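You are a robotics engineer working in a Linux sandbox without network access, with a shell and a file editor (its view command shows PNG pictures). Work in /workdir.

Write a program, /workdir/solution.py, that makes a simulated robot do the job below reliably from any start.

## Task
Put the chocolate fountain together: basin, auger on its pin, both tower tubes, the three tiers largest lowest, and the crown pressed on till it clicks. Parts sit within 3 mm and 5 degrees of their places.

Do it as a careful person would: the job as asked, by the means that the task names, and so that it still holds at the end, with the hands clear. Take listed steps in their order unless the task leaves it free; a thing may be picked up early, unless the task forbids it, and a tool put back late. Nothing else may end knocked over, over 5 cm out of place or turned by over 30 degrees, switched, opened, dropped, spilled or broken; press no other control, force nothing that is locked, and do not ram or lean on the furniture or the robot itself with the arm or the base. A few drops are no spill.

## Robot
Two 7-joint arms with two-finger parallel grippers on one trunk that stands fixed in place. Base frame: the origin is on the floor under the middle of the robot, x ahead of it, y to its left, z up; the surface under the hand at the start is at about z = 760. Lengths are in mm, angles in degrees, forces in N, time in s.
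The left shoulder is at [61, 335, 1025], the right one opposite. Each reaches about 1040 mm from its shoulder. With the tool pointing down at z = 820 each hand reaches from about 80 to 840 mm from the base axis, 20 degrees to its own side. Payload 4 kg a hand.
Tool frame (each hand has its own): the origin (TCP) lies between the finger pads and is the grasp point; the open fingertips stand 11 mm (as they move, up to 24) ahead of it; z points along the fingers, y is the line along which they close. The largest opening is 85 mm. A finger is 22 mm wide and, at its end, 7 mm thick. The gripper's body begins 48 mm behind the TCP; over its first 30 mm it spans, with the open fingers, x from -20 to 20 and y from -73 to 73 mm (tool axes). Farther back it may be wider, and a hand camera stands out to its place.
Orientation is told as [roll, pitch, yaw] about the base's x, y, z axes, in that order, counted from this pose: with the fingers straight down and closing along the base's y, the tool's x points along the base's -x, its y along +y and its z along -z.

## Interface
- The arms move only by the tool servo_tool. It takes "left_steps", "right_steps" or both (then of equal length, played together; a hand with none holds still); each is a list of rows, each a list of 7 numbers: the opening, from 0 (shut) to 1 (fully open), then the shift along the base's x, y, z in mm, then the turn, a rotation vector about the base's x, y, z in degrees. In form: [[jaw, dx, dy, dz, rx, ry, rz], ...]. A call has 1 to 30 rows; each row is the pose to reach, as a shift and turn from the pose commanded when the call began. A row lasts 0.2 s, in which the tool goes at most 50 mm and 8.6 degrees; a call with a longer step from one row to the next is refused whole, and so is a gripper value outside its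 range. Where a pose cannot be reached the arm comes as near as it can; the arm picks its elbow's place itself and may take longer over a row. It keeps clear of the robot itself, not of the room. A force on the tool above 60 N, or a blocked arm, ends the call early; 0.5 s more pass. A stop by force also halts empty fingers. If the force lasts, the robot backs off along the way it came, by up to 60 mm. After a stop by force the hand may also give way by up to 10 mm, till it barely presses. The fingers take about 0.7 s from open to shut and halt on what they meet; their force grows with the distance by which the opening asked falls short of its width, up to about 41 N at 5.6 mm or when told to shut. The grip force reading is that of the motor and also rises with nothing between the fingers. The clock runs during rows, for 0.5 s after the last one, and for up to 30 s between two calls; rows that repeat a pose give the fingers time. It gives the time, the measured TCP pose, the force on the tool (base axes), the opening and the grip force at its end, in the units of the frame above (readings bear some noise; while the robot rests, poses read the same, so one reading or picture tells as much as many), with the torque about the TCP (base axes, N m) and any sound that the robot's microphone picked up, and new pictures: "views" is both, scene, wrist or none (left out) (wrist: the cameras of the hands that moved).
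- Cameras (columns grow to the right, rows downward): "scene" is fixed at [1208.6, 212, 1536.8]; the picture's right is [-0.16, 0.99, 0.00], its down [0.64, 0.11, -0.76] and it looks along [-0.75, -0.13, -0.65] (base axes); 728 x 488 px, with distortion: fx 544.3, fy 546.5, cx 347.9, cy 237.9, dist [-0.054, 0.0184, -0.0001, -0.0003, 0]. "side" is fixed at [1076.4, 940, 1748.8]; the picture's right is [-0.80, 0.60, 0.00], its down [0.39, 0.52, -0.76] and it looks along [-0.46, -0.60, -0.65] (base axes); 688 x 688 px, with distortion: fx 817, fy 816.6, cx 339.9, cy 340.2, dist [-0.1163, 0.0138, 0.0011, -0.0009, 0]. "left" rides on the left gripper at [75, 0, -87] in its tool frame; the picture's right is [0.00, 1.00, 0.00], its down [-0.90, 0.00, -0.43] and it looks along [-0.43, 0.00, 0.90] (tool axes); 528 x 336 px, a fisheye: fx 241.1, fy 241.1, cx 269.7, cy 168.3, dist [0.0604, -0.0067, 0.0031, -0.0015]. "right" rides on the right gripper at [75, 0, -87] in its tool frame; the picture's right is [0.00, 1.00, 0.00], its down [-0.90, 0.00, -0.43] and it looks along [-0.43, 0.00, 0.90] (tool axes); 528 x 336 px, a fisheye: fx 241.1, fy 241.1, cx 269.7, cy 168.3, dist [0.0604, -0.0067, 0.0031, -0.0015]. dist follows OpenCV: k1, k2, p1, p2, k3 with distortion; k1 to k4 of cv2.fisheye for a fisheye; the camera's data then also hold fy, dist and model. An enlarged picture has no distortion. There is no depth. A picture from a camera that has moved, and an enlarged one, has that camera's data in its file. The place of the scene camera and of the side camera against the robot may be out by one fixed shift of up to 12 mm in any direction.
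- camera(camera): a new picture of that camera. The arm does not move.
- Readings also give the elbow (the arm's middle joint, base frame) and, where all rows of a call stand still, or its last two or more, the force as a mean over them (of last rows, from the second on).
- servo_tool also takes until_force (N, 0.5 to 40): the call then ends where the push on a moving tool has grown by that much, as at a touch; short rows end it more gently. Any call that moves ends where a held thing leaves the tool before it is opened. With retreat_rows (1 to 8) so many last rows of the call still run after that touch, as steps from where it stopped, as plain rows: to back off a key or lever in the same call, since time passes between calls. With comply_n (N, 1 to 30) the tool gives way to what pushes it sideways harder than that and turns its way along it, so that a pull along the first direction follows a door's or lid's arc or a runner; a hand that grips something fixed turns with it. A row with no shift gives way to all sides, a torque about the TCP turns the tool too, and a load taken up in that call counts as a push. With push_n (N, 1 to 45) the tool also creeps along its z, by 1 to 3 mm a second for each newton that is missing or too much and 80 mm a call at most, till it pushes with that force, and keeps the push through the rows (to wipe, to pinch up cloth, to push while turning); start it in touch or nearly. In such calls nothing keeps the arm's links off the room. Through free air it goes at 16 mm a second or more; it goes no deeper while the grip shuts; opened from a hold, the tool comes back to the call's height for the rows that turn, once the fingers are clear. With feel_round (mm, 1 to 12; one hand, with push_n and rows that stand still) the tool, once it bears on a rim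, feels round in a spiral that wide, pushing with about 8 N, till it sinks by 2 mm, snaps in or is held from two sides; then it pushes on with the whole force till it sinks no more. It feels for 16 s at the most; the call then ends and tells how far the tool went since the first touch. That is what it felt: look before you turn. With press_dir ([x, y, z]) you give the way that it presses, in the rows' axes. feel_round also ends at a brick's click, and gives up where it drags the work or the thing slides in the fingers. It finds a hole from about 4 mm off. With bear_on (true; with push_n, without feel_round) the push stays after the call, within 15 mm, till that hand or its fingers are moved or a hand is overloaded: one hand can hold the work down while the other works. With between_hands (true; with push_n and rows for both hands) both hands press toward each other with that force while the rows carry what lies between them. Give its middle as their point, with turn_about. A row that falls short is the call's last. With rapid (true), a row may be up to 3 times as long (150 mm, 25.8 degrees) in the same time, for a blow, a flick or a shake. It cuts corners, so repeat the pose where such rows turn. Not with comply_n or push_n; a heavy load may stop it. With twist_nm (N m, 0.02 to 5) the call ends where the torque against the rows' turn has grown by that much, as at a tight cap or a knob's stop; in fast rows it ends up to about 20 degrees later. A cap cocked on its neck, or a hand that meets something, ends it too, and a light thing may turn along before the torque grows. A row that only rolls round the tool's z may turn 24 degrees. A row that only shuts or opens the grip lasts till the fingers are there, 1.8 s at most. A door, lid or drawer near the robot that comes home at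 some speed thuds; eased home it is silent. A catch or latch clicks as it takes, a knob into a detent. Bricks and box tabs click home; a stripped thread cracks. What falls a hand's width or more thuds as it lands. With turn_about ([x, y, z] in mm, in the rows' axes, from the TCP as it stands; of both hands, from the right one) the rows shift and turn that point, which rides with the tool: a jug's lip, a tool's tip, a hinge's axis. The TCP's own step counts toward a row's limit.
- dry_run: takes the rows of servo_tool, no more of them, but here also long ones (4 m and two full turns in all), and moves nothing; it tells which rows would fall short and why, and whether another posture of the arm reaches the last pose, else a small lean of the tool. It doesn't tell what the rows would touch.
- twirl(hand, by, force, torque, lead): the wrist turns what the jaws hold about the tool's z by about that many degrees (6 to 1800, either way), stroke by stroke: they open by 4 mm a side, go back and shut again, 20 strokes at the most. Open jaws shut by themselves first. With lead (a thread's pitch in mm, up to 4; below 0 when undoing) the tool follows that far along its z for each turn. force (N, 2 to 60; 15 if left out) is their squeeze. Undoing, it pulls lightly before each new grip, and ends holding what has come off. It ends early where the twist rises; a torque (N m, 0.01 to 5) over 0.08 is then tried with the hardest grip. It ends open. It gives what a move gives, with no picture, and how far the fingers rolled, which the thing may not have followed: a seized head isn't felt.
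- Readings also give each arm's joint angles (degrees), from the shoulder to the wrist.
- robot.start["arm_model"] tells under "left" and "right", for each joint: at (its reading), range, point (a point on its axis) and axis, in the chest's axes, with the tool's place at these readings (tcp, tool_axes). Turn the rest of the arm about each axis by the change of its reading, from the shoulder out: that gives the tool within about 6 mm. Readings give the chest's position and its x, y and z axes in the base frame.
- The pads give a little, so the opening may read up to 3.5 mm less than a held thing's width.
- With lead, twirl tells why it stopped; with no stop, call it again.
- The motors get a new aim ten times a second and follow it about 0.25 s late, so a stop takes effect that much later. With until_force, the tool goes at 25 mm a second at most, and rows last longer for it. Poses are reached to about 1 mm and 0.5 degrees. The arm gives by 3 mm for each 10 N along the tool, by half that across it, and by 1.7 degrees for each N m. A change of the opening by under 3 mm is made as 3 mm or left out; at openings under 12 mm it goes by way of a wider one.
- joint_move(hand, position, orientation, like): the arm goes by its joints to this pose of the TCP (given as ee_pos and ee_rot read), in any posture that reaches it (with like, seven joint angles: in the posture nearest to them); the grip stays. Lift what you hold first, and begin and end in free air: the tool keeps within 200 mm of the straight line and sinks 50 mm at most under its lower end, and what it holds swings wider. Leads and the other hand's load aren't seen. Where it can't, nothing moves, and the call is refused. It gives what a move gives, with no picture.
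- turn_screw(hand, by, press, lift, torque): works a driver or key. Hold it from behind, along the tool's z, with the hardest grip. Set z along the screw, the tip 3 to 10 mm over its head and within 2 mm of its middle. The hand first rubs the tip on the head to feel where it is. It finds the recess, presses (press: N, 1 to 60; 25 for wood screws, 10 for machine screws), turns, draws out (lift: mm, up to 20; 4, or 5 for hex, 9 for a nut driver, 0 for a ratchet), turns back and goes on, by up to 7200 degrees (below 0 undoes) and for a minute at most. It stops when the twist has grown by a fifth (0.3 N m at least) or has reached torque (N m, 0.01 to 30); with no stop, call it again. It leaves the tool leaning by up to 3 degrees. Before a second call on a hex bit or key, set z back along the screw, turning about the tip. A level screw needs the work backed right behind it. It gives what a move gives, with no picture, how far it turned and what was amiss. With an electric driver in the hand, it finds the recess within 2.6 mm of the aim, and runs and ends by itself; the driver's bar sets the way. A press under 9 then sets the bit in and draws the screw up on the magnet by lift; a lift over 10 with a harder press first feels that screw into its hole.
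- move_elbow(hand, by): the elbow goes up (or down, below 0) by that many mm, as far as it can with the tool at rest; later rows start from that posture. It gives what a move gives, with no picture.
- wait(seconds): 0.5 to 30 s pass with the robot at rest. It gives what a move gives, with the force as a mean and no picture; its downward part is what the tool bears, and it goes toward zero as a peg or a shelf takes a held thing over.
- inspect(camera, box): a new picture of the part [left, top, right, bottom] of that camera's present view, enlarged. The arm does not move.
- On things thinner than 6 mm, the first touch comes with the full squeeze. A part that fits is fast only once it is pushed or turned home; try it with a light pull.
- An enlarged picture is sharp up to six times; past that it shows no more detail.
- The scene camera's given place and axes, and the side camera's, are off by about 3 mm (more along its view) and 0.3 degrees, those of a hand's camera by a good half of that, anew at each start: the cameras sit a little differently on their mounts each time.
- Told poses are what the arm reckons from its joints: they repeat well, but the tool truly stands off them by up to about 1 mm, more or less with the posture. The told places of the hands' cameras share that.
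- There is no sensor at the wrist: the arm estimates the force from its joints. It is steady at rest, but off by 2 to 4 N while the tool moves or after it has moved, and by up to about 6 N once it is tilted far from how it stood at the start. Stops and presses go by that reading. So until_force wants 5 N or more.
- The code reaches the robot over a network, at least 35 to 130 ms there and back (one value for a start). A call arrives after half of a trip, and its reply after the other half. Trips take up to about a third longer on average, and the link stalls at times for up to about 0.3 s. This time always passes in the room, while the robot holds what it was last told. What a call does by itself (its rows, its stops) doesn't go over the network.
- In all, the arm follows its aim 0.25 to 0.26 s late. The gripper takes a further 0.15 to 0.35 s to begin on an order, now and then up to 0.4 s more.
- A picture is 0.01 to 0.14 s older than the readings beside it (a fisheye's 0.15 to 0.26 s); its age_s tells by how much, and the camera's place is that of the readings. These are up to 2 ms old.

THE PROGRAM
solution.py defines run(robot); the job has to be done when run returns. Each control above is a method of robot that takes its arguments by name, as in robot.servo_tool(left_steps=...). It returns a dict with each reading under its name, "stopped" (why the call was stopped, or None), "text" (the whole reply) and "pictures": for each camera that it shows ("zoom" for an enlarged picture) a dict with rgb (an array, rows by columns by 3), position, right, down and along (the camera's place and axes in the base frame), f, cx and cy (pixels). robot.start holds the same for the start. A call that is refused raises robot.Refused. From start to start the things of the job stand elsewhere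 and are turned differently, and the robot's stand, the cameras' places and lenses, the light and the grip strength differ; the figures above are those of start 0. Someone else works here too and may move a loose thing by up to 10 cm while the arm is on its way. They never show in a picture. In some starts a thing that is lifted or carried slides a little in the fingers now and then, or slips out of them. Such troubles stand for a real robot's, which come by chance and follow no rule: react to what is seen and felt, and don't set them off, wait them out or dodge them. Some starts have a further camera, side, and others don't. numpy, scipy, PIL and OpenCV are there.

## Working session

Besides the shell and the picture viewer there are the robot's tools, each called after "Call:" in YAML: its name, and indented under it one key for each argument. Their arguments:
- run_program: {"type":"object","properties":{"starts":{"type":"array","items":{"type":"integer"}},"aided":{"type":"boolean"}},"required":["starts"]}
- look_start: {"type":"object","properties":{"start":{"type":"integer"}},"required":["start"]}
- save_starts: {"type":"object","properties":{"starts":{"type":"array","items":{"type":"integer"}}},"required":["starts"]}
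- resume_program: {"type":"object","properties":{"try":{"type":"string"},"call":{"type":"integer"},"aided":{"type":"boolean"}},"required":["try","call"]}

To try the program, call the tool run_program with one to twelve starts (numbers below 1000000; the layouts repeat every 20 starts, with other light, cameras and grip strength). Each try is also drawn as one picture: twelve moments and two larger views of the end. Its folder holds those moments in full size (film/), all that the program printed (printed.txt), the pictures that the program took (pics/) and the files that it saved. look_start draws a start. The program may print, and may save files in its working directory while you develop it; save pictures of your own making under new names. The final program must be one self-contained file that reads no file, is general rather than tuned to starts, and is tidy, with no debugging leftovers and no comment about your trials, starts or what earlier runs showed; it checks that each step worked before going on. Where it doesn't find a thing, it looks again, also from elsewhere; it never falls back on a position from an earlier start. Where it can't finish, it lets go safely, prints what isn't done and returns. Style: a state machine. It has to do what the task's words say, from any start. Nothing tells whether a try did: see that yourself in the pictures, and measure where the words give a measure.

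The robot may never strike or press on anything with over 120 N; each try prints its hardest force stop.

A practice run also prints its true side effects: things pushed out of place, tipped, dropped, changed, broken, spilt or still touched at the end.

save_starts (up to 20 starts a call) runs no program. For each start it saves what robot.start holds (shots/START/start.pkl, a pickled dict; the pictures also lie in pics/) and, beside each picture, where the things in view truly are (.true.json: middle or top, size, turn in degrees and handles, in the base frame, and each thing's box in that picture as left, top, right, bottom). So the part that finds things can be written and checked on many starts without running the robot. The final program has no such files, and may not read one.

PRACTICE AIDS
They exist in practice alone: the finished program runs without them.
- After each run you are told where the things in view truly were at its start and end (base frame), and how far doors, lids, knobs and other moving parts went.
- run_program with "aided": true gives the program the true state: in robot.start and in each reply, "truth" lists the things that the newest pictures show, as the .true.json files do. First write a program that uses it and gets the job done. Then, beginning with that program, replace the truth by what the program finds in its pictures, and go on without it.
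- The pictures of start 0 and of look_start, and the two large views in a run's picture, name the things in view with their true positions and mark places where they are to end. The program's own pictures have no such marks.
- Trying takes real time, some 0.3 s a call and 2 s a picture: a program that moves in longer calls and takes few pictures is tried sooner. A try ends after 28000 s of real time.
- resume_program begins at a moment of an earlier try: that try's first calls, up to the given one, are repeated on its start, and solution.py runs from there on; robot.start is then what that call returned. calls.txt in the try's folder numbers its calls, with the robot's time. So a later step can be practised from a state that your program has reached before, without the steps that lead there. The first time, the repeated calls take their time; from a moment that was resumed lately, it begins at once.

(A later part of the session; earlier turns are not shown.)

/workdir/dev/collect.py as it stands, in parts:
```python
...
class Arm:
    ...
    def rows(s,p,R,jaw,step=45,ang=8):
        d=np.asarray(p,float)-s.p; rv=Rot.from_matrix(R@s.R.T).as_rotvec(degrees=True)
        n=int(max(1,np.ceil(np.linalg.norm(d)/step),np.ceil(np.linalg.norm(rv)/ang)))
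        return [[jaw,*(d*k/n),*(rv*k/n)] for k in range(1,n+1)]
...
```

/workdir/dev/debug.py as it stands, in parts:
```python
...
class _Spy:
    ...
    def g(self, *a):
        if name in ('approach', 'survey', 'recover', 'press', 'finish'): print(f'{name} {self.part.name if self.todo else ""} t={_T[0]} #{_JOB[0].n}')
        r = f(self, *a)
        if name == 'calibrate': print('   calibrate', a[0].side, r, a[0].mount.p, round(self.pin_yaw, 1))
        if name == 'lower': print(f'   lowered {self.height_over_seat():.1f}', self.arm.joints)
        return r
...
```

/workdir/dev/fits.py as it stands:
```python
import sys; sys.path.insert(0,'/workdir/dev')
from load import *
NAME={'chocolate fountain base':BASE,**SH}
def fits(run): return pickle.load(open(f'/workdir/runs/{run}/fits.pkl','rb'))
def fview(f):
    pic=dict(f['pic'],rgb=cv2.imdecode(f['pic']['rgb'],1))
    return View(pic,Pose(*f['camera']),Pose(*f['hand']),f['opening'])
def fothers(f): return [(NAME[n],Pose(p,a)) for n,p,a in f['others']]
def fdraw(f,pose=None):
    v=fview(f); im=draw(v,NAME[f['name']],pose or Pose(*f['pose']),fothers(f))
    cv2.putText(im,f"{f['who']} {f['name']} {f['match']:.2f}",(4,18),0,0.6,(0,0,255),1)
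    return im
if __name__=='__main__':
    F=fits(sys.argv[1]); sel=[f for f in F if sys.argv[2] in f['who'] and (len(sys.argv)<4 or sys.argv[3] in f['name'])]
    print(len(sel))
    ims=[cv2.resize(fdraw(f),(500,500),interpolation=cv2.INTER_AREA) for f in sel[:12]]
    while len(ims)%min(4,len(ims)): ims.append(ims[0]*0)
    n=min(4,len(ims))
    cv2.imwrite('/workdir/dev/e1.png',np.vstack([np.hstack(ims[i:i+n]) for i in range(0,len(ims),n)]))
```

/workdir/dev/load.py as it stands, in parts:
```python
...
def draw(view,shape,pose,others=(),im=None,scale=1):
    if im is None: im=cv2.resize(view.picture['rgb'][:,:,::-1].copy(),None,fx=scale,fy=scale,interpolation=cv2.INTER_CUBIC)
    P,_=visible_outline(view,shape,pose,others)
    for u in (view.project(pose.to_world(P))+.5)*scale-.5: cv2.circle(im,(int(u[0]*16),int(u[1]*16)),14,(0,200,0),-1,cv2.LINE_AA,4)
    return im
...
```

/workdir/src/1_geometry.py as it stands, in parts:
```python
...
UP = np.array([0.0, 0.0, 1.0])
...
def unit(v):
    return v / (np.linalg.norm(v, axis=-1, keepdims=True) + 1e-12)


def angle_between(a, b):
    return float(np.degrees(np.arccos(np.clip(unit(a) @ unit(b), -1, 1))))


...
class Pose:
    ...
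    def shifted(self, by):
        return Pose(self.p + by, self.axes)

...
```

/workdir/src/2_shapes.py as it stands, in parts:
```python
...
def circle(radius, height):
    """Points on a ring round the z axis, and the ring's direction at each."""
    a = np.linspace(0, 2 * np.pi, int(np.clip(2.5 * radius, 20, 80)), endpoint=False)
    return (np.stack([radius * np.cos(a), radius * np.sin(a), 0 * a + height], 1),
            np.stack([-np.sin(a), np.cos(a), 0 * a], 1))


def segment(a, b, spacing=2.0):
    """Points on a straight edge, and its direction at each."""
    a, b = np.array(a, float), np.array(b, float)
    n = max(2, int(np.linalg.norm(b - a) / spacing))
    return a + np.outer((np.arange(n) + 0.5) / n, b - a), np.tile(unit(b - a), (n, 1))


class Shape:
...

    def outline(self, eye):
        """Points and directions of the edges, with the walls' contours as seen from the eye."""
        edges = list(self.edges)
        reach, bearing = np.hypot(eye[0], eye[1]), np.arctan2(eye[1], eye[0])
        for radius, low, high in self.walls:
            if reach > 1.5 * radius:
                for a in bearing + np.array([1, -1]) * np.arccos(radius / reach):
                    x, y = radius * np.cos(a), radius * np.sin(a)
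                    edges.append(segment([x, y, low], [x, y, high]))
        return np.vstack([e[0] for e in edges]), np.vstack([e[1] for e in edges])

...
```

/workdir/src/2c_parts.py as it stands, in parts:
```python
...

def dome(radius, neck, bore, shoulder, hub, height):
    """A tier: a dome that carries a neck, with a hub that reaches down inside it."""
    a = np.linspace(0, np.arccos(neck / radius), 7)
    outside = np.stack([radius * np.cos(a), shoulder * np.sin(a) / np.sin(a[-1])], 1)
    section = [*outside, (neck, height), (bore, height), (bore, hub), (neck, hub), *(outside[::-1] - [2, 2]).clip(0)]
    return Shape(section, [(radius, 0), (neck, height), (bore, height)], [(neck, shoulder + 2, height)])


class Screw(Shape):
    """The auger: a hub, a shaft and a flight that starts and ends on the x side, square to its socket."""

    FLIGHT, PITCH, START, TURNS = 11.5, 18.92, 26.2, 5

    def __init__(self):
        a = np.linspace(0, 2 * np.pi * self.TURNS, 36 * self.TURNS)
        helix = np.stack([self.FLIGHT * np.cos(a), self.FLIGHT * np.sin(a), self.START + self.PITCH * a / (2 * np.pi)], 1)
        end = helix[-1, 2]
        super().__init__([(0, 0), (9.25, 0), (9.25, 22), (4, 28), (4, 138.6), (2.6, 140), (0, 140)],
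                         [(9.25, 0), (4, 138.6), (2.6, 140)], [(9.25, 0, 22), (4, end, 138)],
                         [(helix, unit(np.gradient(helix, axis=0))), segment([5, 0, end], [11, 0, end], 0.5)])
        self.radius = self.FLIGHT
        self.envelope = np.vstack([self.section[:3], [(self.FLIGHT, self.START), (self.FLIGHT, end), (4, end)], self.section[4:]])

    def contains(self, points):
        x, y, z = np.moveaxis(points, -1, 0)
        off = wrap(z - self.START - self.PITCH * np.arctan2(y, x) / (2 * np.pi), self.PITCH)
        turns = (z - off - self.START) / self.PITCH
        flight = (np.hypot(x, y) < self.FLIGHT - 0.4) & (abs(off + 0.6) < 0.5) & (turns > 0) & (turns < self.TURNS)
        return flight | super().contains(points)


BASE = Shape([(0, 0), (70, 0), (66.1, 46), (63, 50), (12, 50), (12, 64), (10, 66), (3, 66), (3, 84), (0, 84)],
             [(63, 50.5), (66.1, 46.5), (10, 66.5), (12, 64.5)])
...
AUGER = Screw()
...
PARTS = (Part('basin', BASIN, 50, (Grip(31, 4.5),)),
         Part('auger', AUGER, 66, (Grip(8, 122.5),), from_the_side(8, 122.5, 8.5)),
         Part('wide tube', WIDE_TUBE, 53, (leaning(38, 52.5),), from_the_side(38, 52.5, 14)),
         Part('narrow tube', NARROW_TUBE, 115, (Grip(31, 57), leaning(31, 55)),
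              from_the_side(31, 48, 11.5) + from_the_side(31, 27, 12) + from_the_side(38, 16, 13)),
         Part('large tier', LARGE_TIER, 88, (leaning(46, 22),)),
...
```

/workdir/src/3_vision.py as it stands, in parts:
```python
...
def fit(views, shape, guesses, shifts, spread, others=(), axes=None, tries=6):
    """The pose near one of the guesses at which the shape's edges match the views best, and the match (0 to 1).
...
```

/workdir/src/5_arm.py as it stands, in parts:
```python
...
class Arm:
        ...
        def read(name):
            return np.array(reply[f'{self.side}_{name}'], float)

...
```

View /workdir/dev/e1.png

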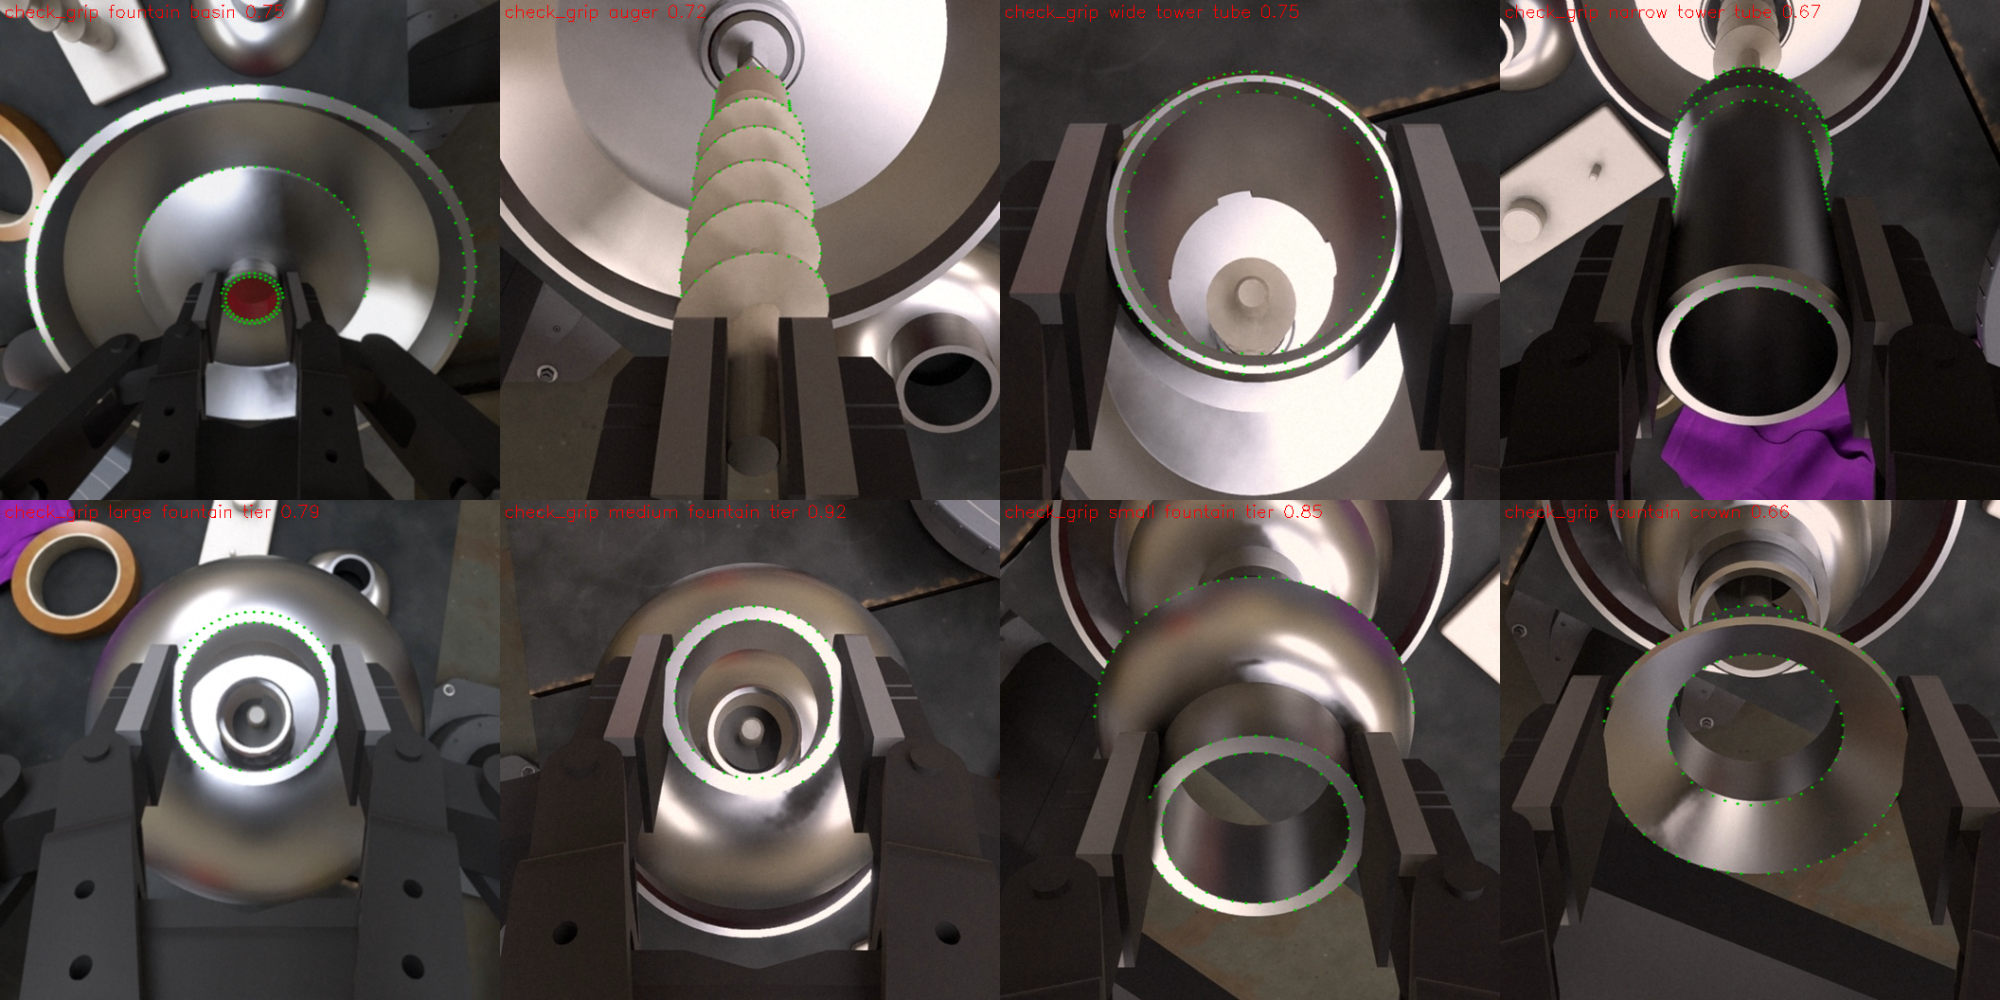

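View /workdir/runs/011_start0/film.png

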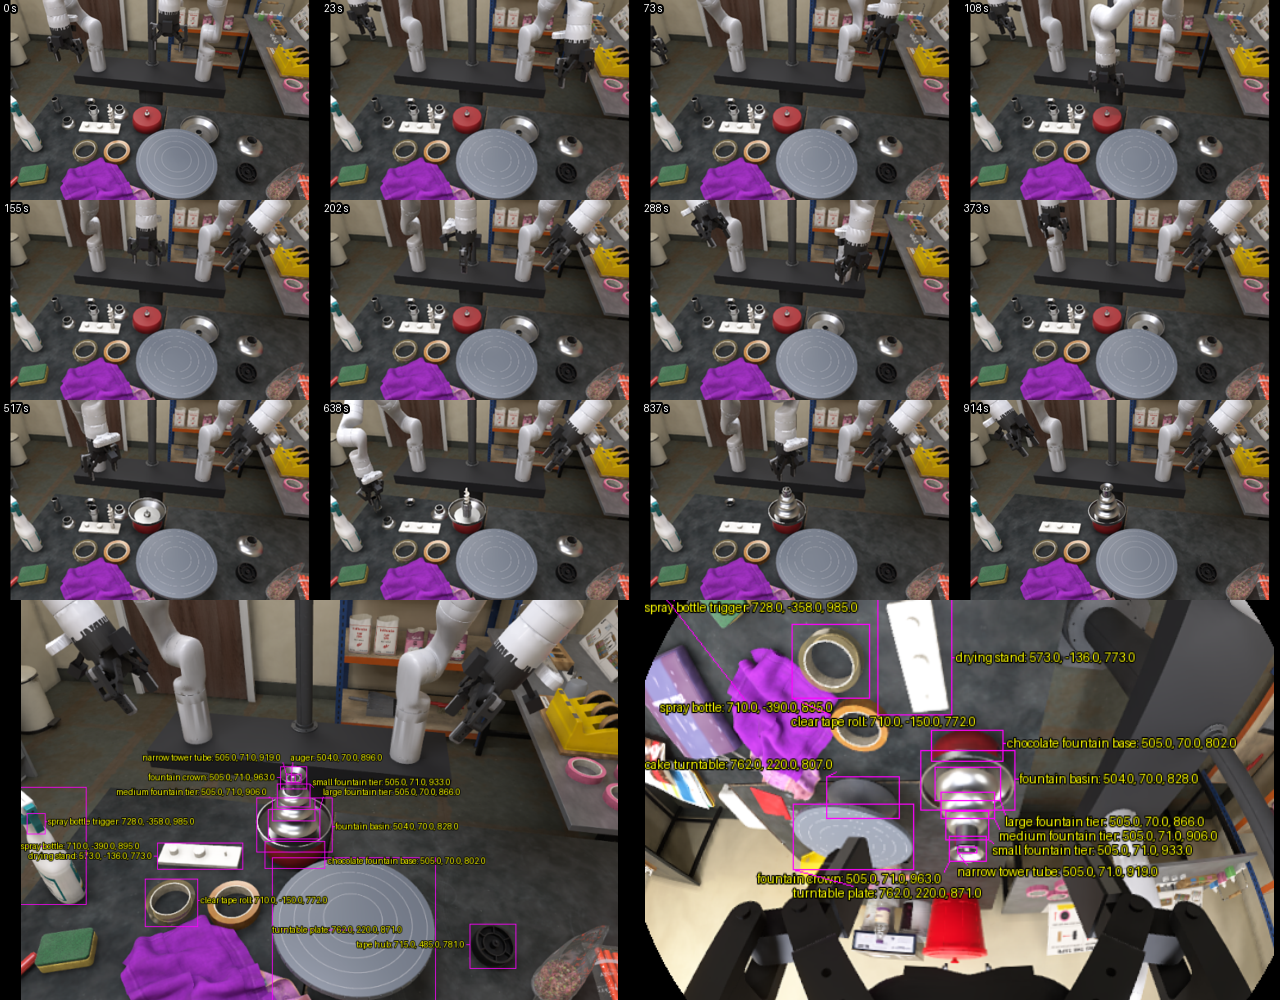

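```bash
cd /workdir; sed -n '470,499p' runs/011_start0/calls.txt | cut -c1-220; sed -n '1,30p' runs/011_start0/calls.txt | cut -c1-160; ls -la --time-style=full-iso runs/011_start0 runs/011_start0/pics | head -20;  ls -la --time-style=full-iso runs/011_start0/pics | tail -3; du -sh runs; df -h /workdir | tail -1
```

```text
470 878.7 s servo_tool
471 880.1 s servo_tool
472 881.5 s joint_move
473 882.6 s wait
474 882.7 s inspect
475 884.5 s servo_tool
476 885.7 s servo_tool
477 886.8 s wait
478 888.7 s servo_tool
479 889.8 s servo_tool
480 890.8 s servo_tool
481 891.8 s servo_tool
482 892.9 s servo_tool
483 893.9 s servo_tool
484 894.9 s servo_tool
485 895.9 s servo_tool
486 897.4 s servo_tool
487 898.5 s servo_tool
488 899.5 s servo_tool
489 900.5 s servo_tool
490 901.5 s servo_tool
491 902.5 s servo_tool
492 903.9 s servo_tool
493 904.9 s servo_tool
494 906.5 s servo_tool
495 907.5 s joint_move
496 908.6 s wait
497 908.7 s inspect
498 909.7 s joint_move
499 914.0 s joint_move
1 0.8 s servo_tool
2 4.8 s joint_move
3 5.8 s servo_tool
4 10.1 s joint_move
5 11.2 s wait
6 11.4 s camera
7 15.5 s joint_move
8 16.6 s wait
9 16.8 s camera
10 18.7 s joint_move
11 19.9 s wait
12 20.0 s camera
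13 22.7 s joint_move
14 23.8 s wait
15 23.9 s camera
16 31.8 s joint_move
17 32.9 s wait
18 33.0 s camera
19 35.6 s joint_move
20 36.7 s wait
21 36.8 s camera
22 47.7 s joint_move
23 48.8 s servo_tool
24 51.3 s joint_move
25 52.4 s wait
26 52.5 s camera
27 56.7 s joint_move
28 57.8 s wait
29 57.9 s camera
30 59.9 s joint_move
runs/011_start0:
total 19640
drwxr-xr-x  4 agent agent    4096 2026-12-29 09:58:54.242584723 +0000 .
drwxr-xr-x 23 agent agent    4096 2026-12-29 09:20:24.074688470 +0000 ..
-rw-r--r--  1 agent agent   10308 1970-01-01 00:00:00.000000000 +0000 calls.txt
drwxr-xr-x  2 agent agent    4096 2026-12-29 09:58:54.186584726 +0000 film
-rw-r--r--  1 agent agent 1723229 1970-01-01 00:00:00.000000000 +0000 film.png
-rw-r--r--  1 agent agent 5451695 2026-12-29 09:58:15.298586472 +0000 fits.pkl
drwxr-xr-x  2 agent agent   12288 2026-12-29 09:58:04.845110110 +0000 pics
-rw-r--r--  1 agent agent   13858 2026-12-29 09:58:15.298586472 +0000 printed.txt
-rw-r--r--  1 agent agent   66036 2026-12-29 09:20:24.081604181 +0000 solution.py
-rw-r--r--  1 agent agent 6402538 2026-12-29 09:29:04.278665109 +0000 survey124.pkl
-rw-r--r--  1 agent agent 6402538 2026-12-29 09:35:43.150647196 +0000 survey205.pkl

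runs/011_start0/pics:
total 32748
drwxr-xr-x 2 agent agent  12288 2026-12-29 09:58:04.845110110 +0000 .
drwxr-xr-x 4 agent agent   4096 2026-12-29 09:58:54.242584723 +0000 ..
-rw-r--r-- 1 agent agent    270 1970-01-01 00:00:00.000000000 +0000 000_left.json
-rw-r--r-- 1 agent agent 246567 1970-01-01 00:00:00.000000000 +0000 000_left.png
-rw-r--r-- 1 agent agent 387987 1970-01-01 00:00:00.000000000 +0000 524_zoom.png
-rw-r--r-- 1 agent agent    199 1970-01-01 00:00:00.000000000 +0000 547_zoom.json
-rw-r--r-- 1 agent agent 387626 1970-01-01 00:00:00.000000000 +0000 547_zoom.png
661M	runs
/dev/vda        252G  2.2G   80G   3% /
```

```bash
cd /workdir/runs; for d in *; do echo $d $(stat -c '%y' $d/solution.py | cut -c12-19) $(stat -c '%y' $d/printed.txt | cut -c12-19) $(stat -c '%y' $d | cut -c12-19) $(tail -1 $d/calls.txt); done; awk '{t=$2-p; p=$2; s[$4]+=t; n[$4]++} END{for(k in s) print k, n[k], s[k]}' 011_start0/calls.txt
```

```text
002_start0 07:45:19 07:45:32 07:47:54 74 82.2 s inspect
003_start4 07:48:16
004_start0 07:49:27 07:57:30 07:58:10 145 274.8 s servo_tool
005_start0 08:03:11 08:10:32 08:11:02 130 242.4 s inspect
006_start0 08:16:53 08:28:23 08:29:40 156 280.1 s inspect
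007_start0 08:31:27 08:31:28 08:31:37
007_start16 08:31:28 08:31:29 08:31:37
007_start4 08:31:28 08:31:29 08:31:37
008_start4 08:32:43 08:34:43 08:35:43 59 87.0 s inspect
009_start21 08:37:21 08:37:21 08:40:27 68 82.6 s inspect
009_start24 08:37:21 08:37:22 08:40:36 68 89.3 s inspect
009_start26 08:37:53 08:37:54 08:41:02 68 83.5 s inspect
009_start28 08:37:55 08:37:56 08:41:24 68 93.1 s inspect
009_start30 08:37:56 08:37:56 08:41:10 68 86.2 s inspect
009_start31 08:37:19 08:37:20 08:40:34 68 88.8 s inspect
009_start34 08:38:28 08:39:06 08:41:33 68 83.5 s inspect
009_start35 08:37:21 08:37:21 08:40:46 68 92.3 s inspect
009_start36 08:37:56 08:37:56 08:41:14 68 89.9 s inspect
009_start38 08:38:29 08:40:02 08:40:13 29 43.0 s servo_tool
010_start38 08:42:43 08:43:12 08:43:21 10 14.3 s servo_tool
011_start0 09:20:24 09:58:15 09:58:54 499 914.0 s joint_move
camera 24 3
wait 113 127.5
inspect 71 8.8
joint_move 89 417.8
dry_run 8 2
servo_tool 194 354.9
stat: cannot statx '003_start4/solution.py': No such file or directory
stat: cannot statx '003_start4/printed.txt': No such file or directory
tail: cannot open '003_start4/calls.txt' for reading: No such file or directory
tail: cannot open '007_start0/calls.txt' for reading: No such file or directory
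tail: cannot open '007_start16/calls.txt' for reading: No such file or directory
tail: cannot open '007_start4/calls.txt' for reading: No such file or directory
```

```bash
cd /workdir; cat > dev/t11.py <<'E'
from fits import *
F=[f for f in fits('011_start0') if f['who']=='check_grip']
ims=[]
for k in (2,4,5,7):
    f=F[k]; v=fview(f); s=NAME[f['name']]; g=Pose(*f['guess'])
    p,m=fit([v],s,[g],np.zeros((1,3)),[.5,.5,.3,.1,.1,.1])
    print(f['name'],m,p.p-g.p,angle_between(p.z,UP))
    ims.append(draw(v,s,p,scale=1.6))
cv2.imwrite('/workdir/dev/e1.png',np.vstack([np.hstack(ims[:2]),np.hstack(ims[2:])]))
E
cd dev; python3 t11.py; python3 fits.py 011_start0 check_tower >/dev/null; cp e1.png e2.png; python3 t11.py >/dev/null
```

```text
wide tower tube 0.6141544733656067 [ 0.06 -0.14 -0.07] 0.24960507700484053
large fountain tier 0.7766607088608282 [-0.21 -1.12  0.08] 0.20396441610931773
medium fountain tier 0.9244113093262213 [ 0.38 -0.21 -0.04] 0.10081927745783936
fountain crown 0.626521884028183 [ 0.72 -0.1  -0.17] 0.3096037714183282
```

View /workdir/dev/e1.png

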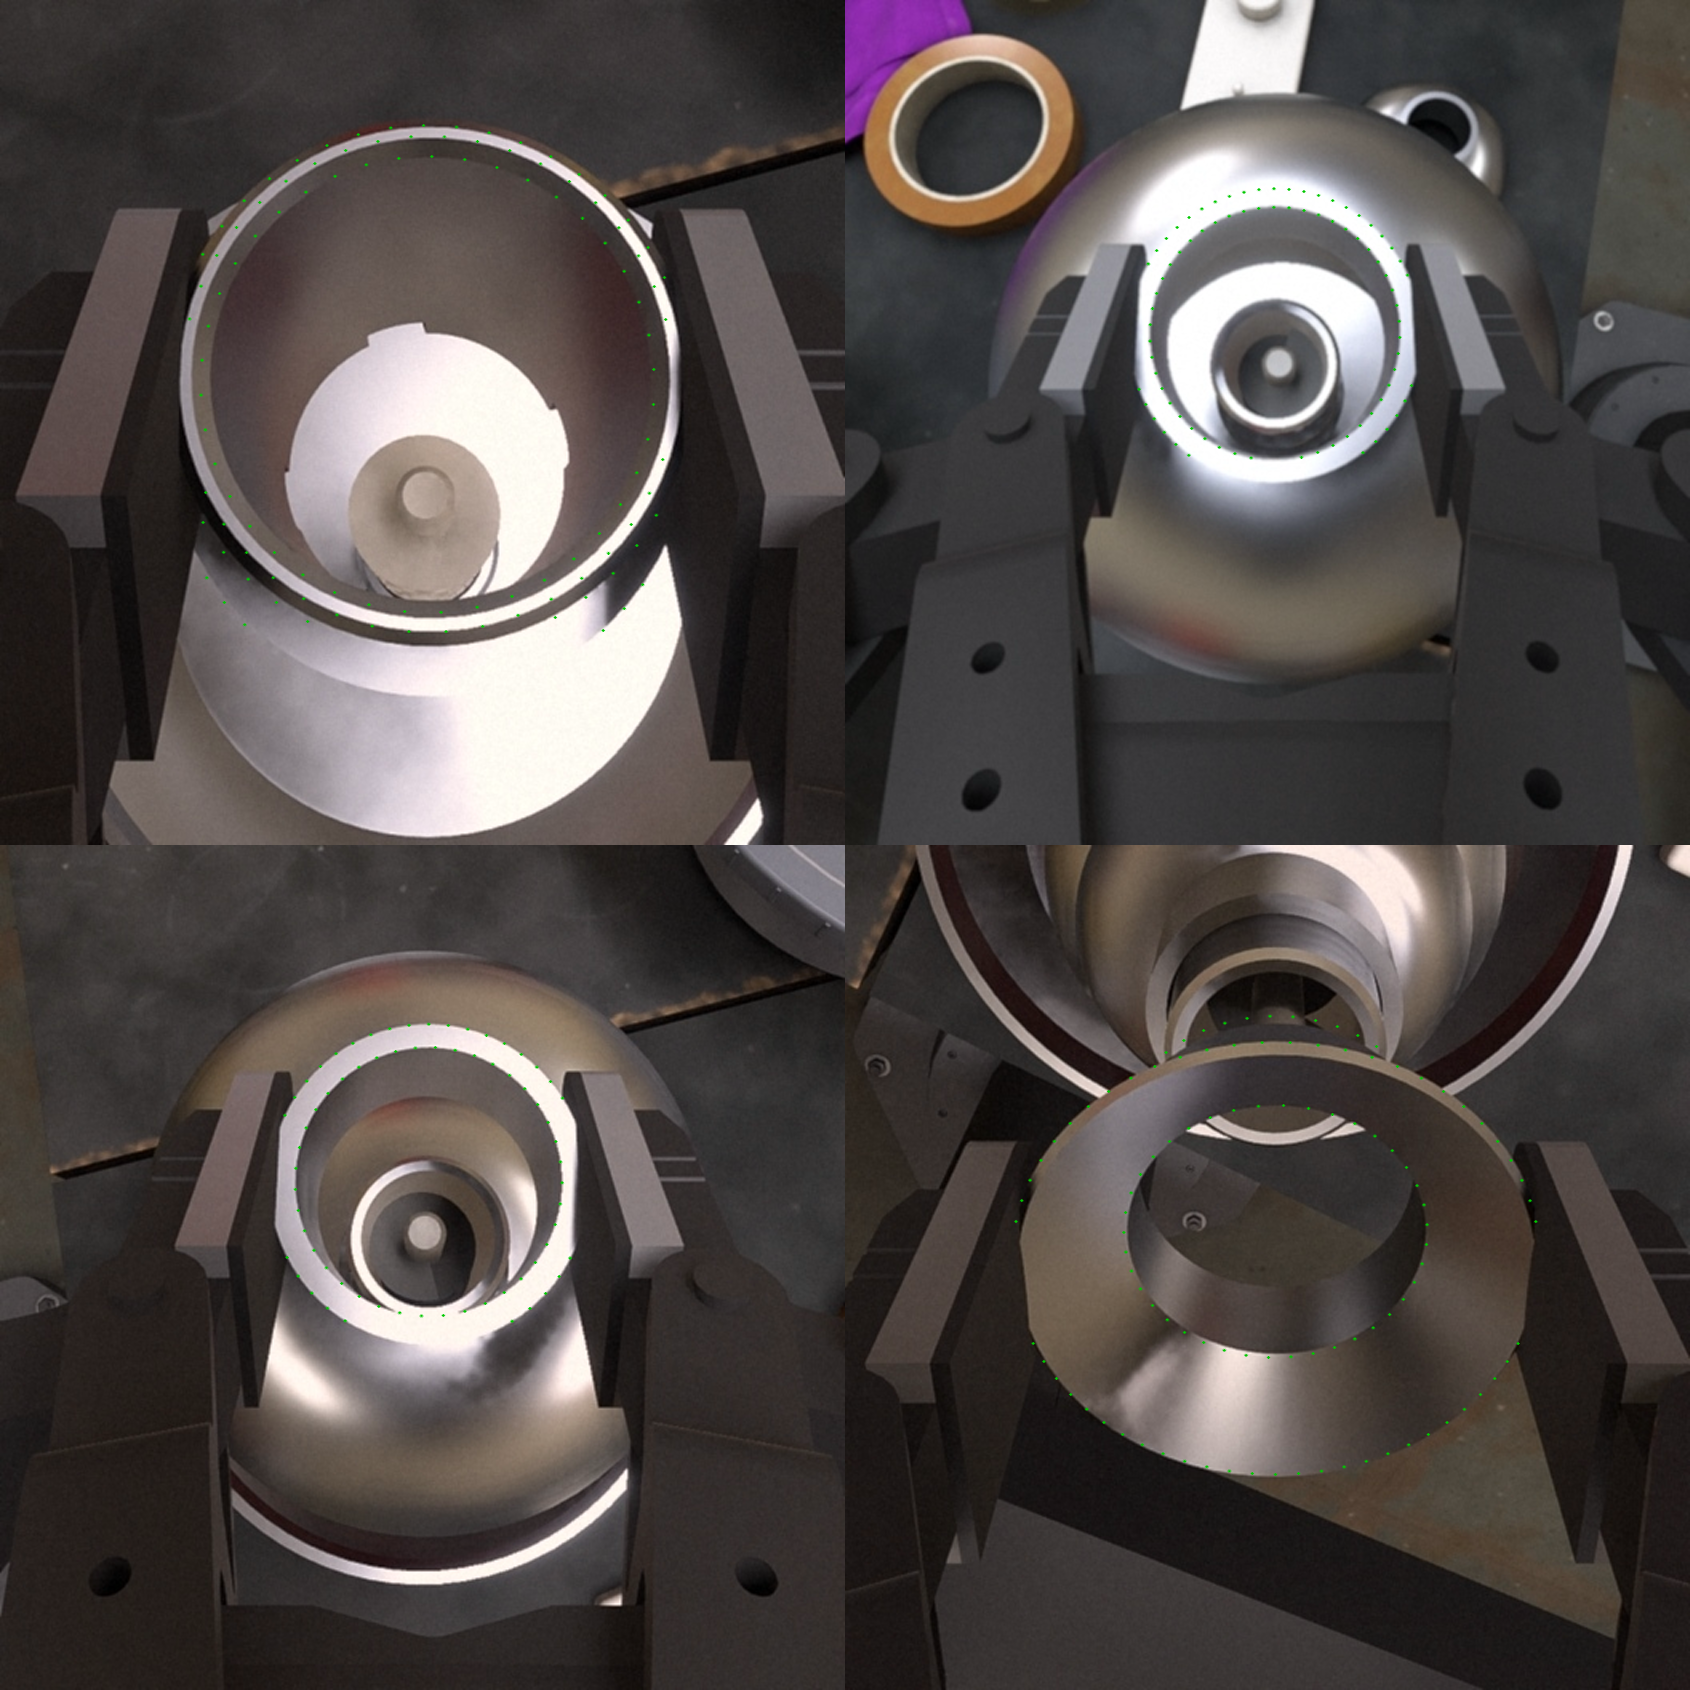

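View /workdir/dev/e2.png

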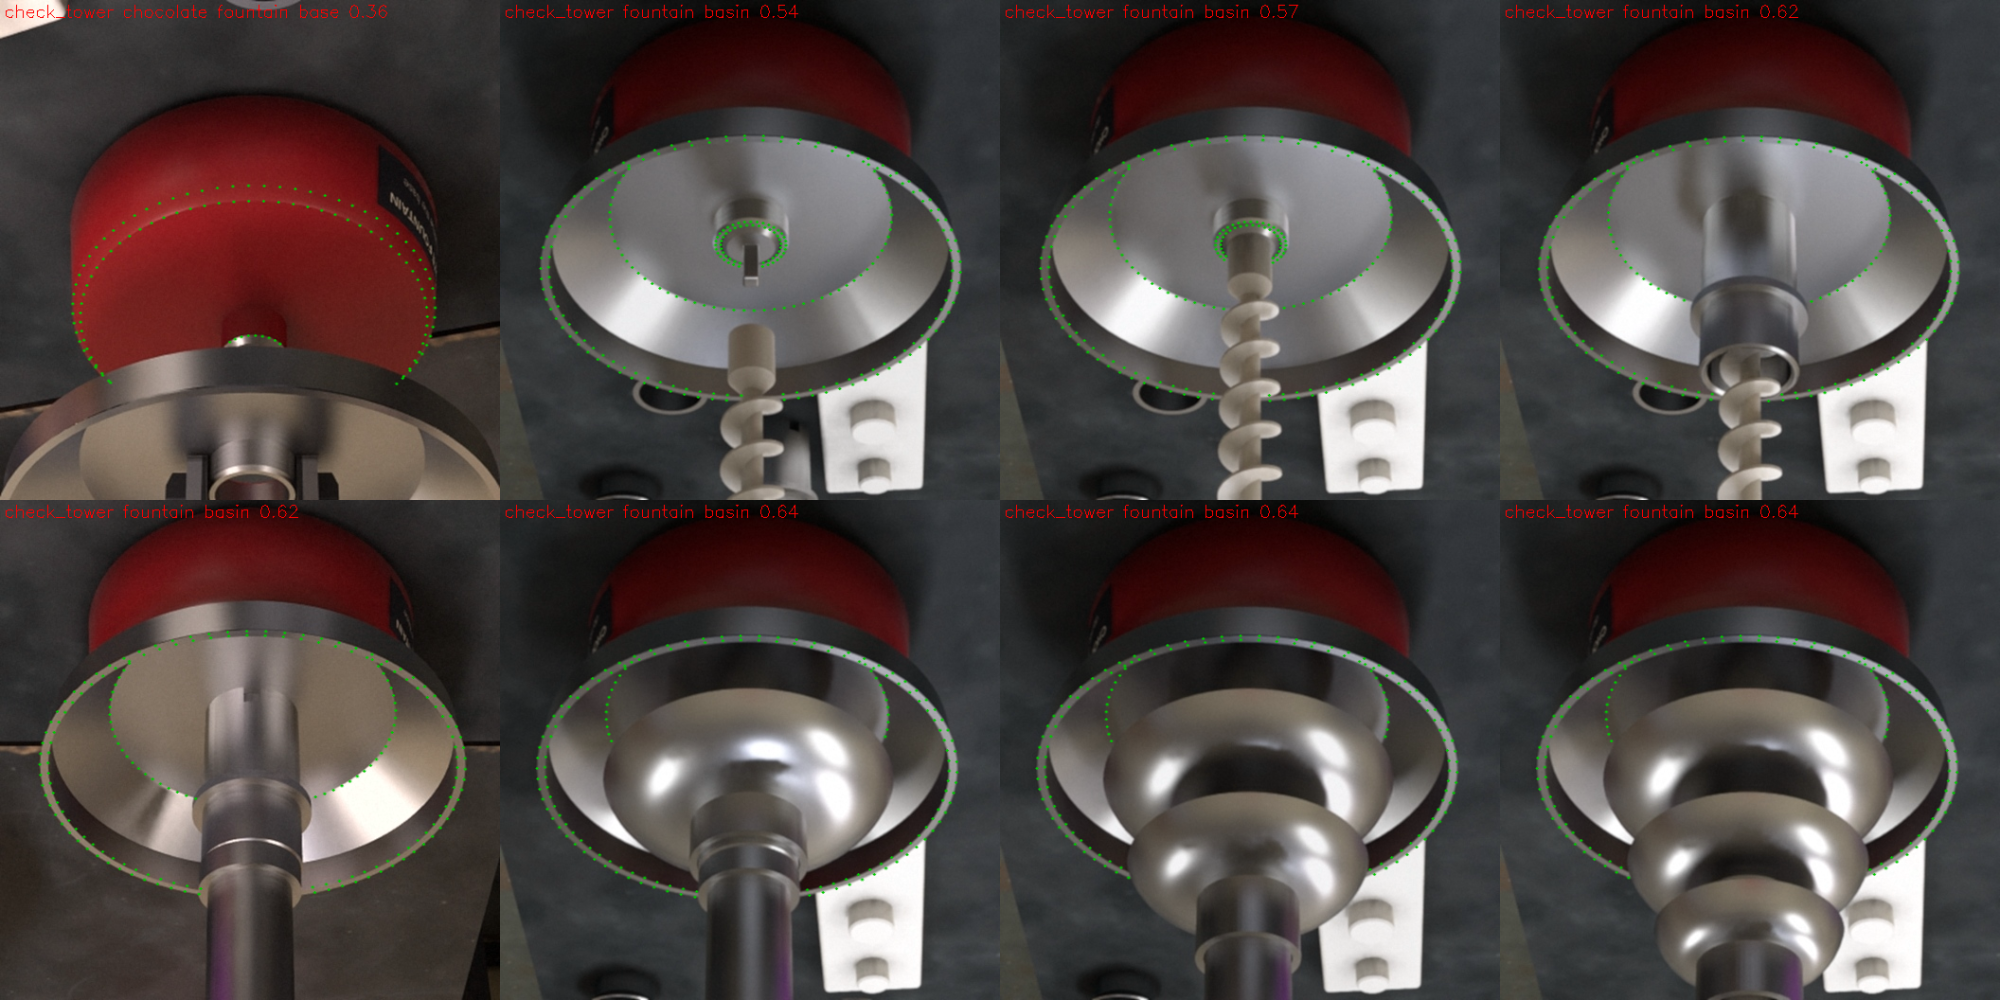

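```bash
cd /workdir; python3 - <<'E'
import re
p='src/2c_parts.py'; s=open(p).read()
old=s[s.index('def dome('):s.index('class Screw')]
new='''class Dome(Shape):
    """A tier: a dome that carries a neck, with a hub that reaches down inside it."""

    def __init__(self, radius, neck, bore, shoulder, hub, height):
        a = np.linspace(0, np.arccos(neck / radius), 61)
        rise = shoulder / np.sin(a[-1])
        self.curve = np.stack([radius * np.cos(a), rise * np.sin(a)], 1)
        self.normals = np.stack([rise * np.cos(a), radius * np.sin(a)], 1)
        outside = self.curve[::10]
        section = [*outside, (neck, height), (bore, height), (bore, hub), (neck, hub), *(outside[::-1] - [2, 2]).clip(0)]
        super().__init__(section, [(radius, 0), (neck, height), (bore, height), (bore, hub)], [(neck, shoulder + 2, height)])

    def contours(self, eye):
        outward = circle(self.radius, 0)[0] / self.radius
        facing = (self.normals[:, 0] * ((outward @ eye)[:, None] - self.curve[:, 0])
                  + self.normals[:, 1] * (eye[2] - self.curve[:, 1]))
        first = (facing > 0).argmax(1)
        points, normals = (outward * rows[first, :1] + UP * rows[first, 1:] for rows in (self.curve, self.normals))
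        return super().contours(eye) + [(points[first > 3], unit(np.cross(normals, eye - points))[first > 3])]


'''
s=s.replace(old,new).replace('= dome(','= Dome(')
open(p,'w').write(s)
p='src/2_shapes.py'; s=open(p).read()
old=s[s.index('    def outline'):s.index('    def contains')]
new='''    def contours(self, eye):
        """The lines along which the smooth faces turn away from the eye."""
        reach, bearing = np.hypot(eye[0], eye[1]), np.arctan2(eye[1], eye[0])
        lines = []
        for radius, low, high in self.walls:
            if reach > 1.5 * radius:
                for a in bearing + np.array([1, -1]) * np.arccos(radius / reach):
                    x, y = radius * np.cos(a), radius * np.sin(a)
                    lines.append(segment([x, y, low], [x, y, high]))
        return lines

    def outline(self, eye):
        """Points and directions of the edges and contours."""
        return tuple(np.vstack(rows) for rows in zip(*self.edges, *self.contours(eye)))

'''
s=s.replace(old,new)
open(p,'w').write(s)
E
cat > dev/t12.py <<'E'
from fits import *
F=fits('011_start0')
T=[f for f in F if f['who']=='check_tower']
ims=[]
for f,n in ((T[4],4),(T[7],7)):
    v=fview(f); b=Pose(*f['pose']); b.axes=np.eye(3)
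    things=[(BASE,b.shifted(-UP*50))]+[(p.shape,b.shifted(UP*(p.seat-50))) for p in PARTS[:n]]
    im=None
    for s,p in things:
        if s is AUGER: continue
        im=draw(v,s,p,[t for t in things if t[0] is not s],im,scale=1.6)
    ims.append(im)
G=[f for f in F if f['who']=='check_grip']
for k in (4,5):
    f=G[k]; v=fview(f); s=NAME[f['name']]; g=Pose(*f['guess'])
    p,m=fit([v],s,[g],np.zeros((1,3)),[.5,.5,.3,.1,.1,.1])
    print(f['name'],m,p.p-g.p,angle_between(p.z,UP))
    ims.append(draw(v,s,p,scale=1.6))
cv2.imwrite('/workdir/dev/e1.png',np.vstack([np.hstack(ims[:2]),np.hstack(ims[2:])]))
E
cd dev; python3 t12.py
```

```text
large fountain tier 0.5039630898395525 [-0.27 -1.02  0.  ] 0.15709487121432947
medium fountain tier 0.7625970435184282 [ 0.39 -0.27 -0.09] 0.06478076673050033
```

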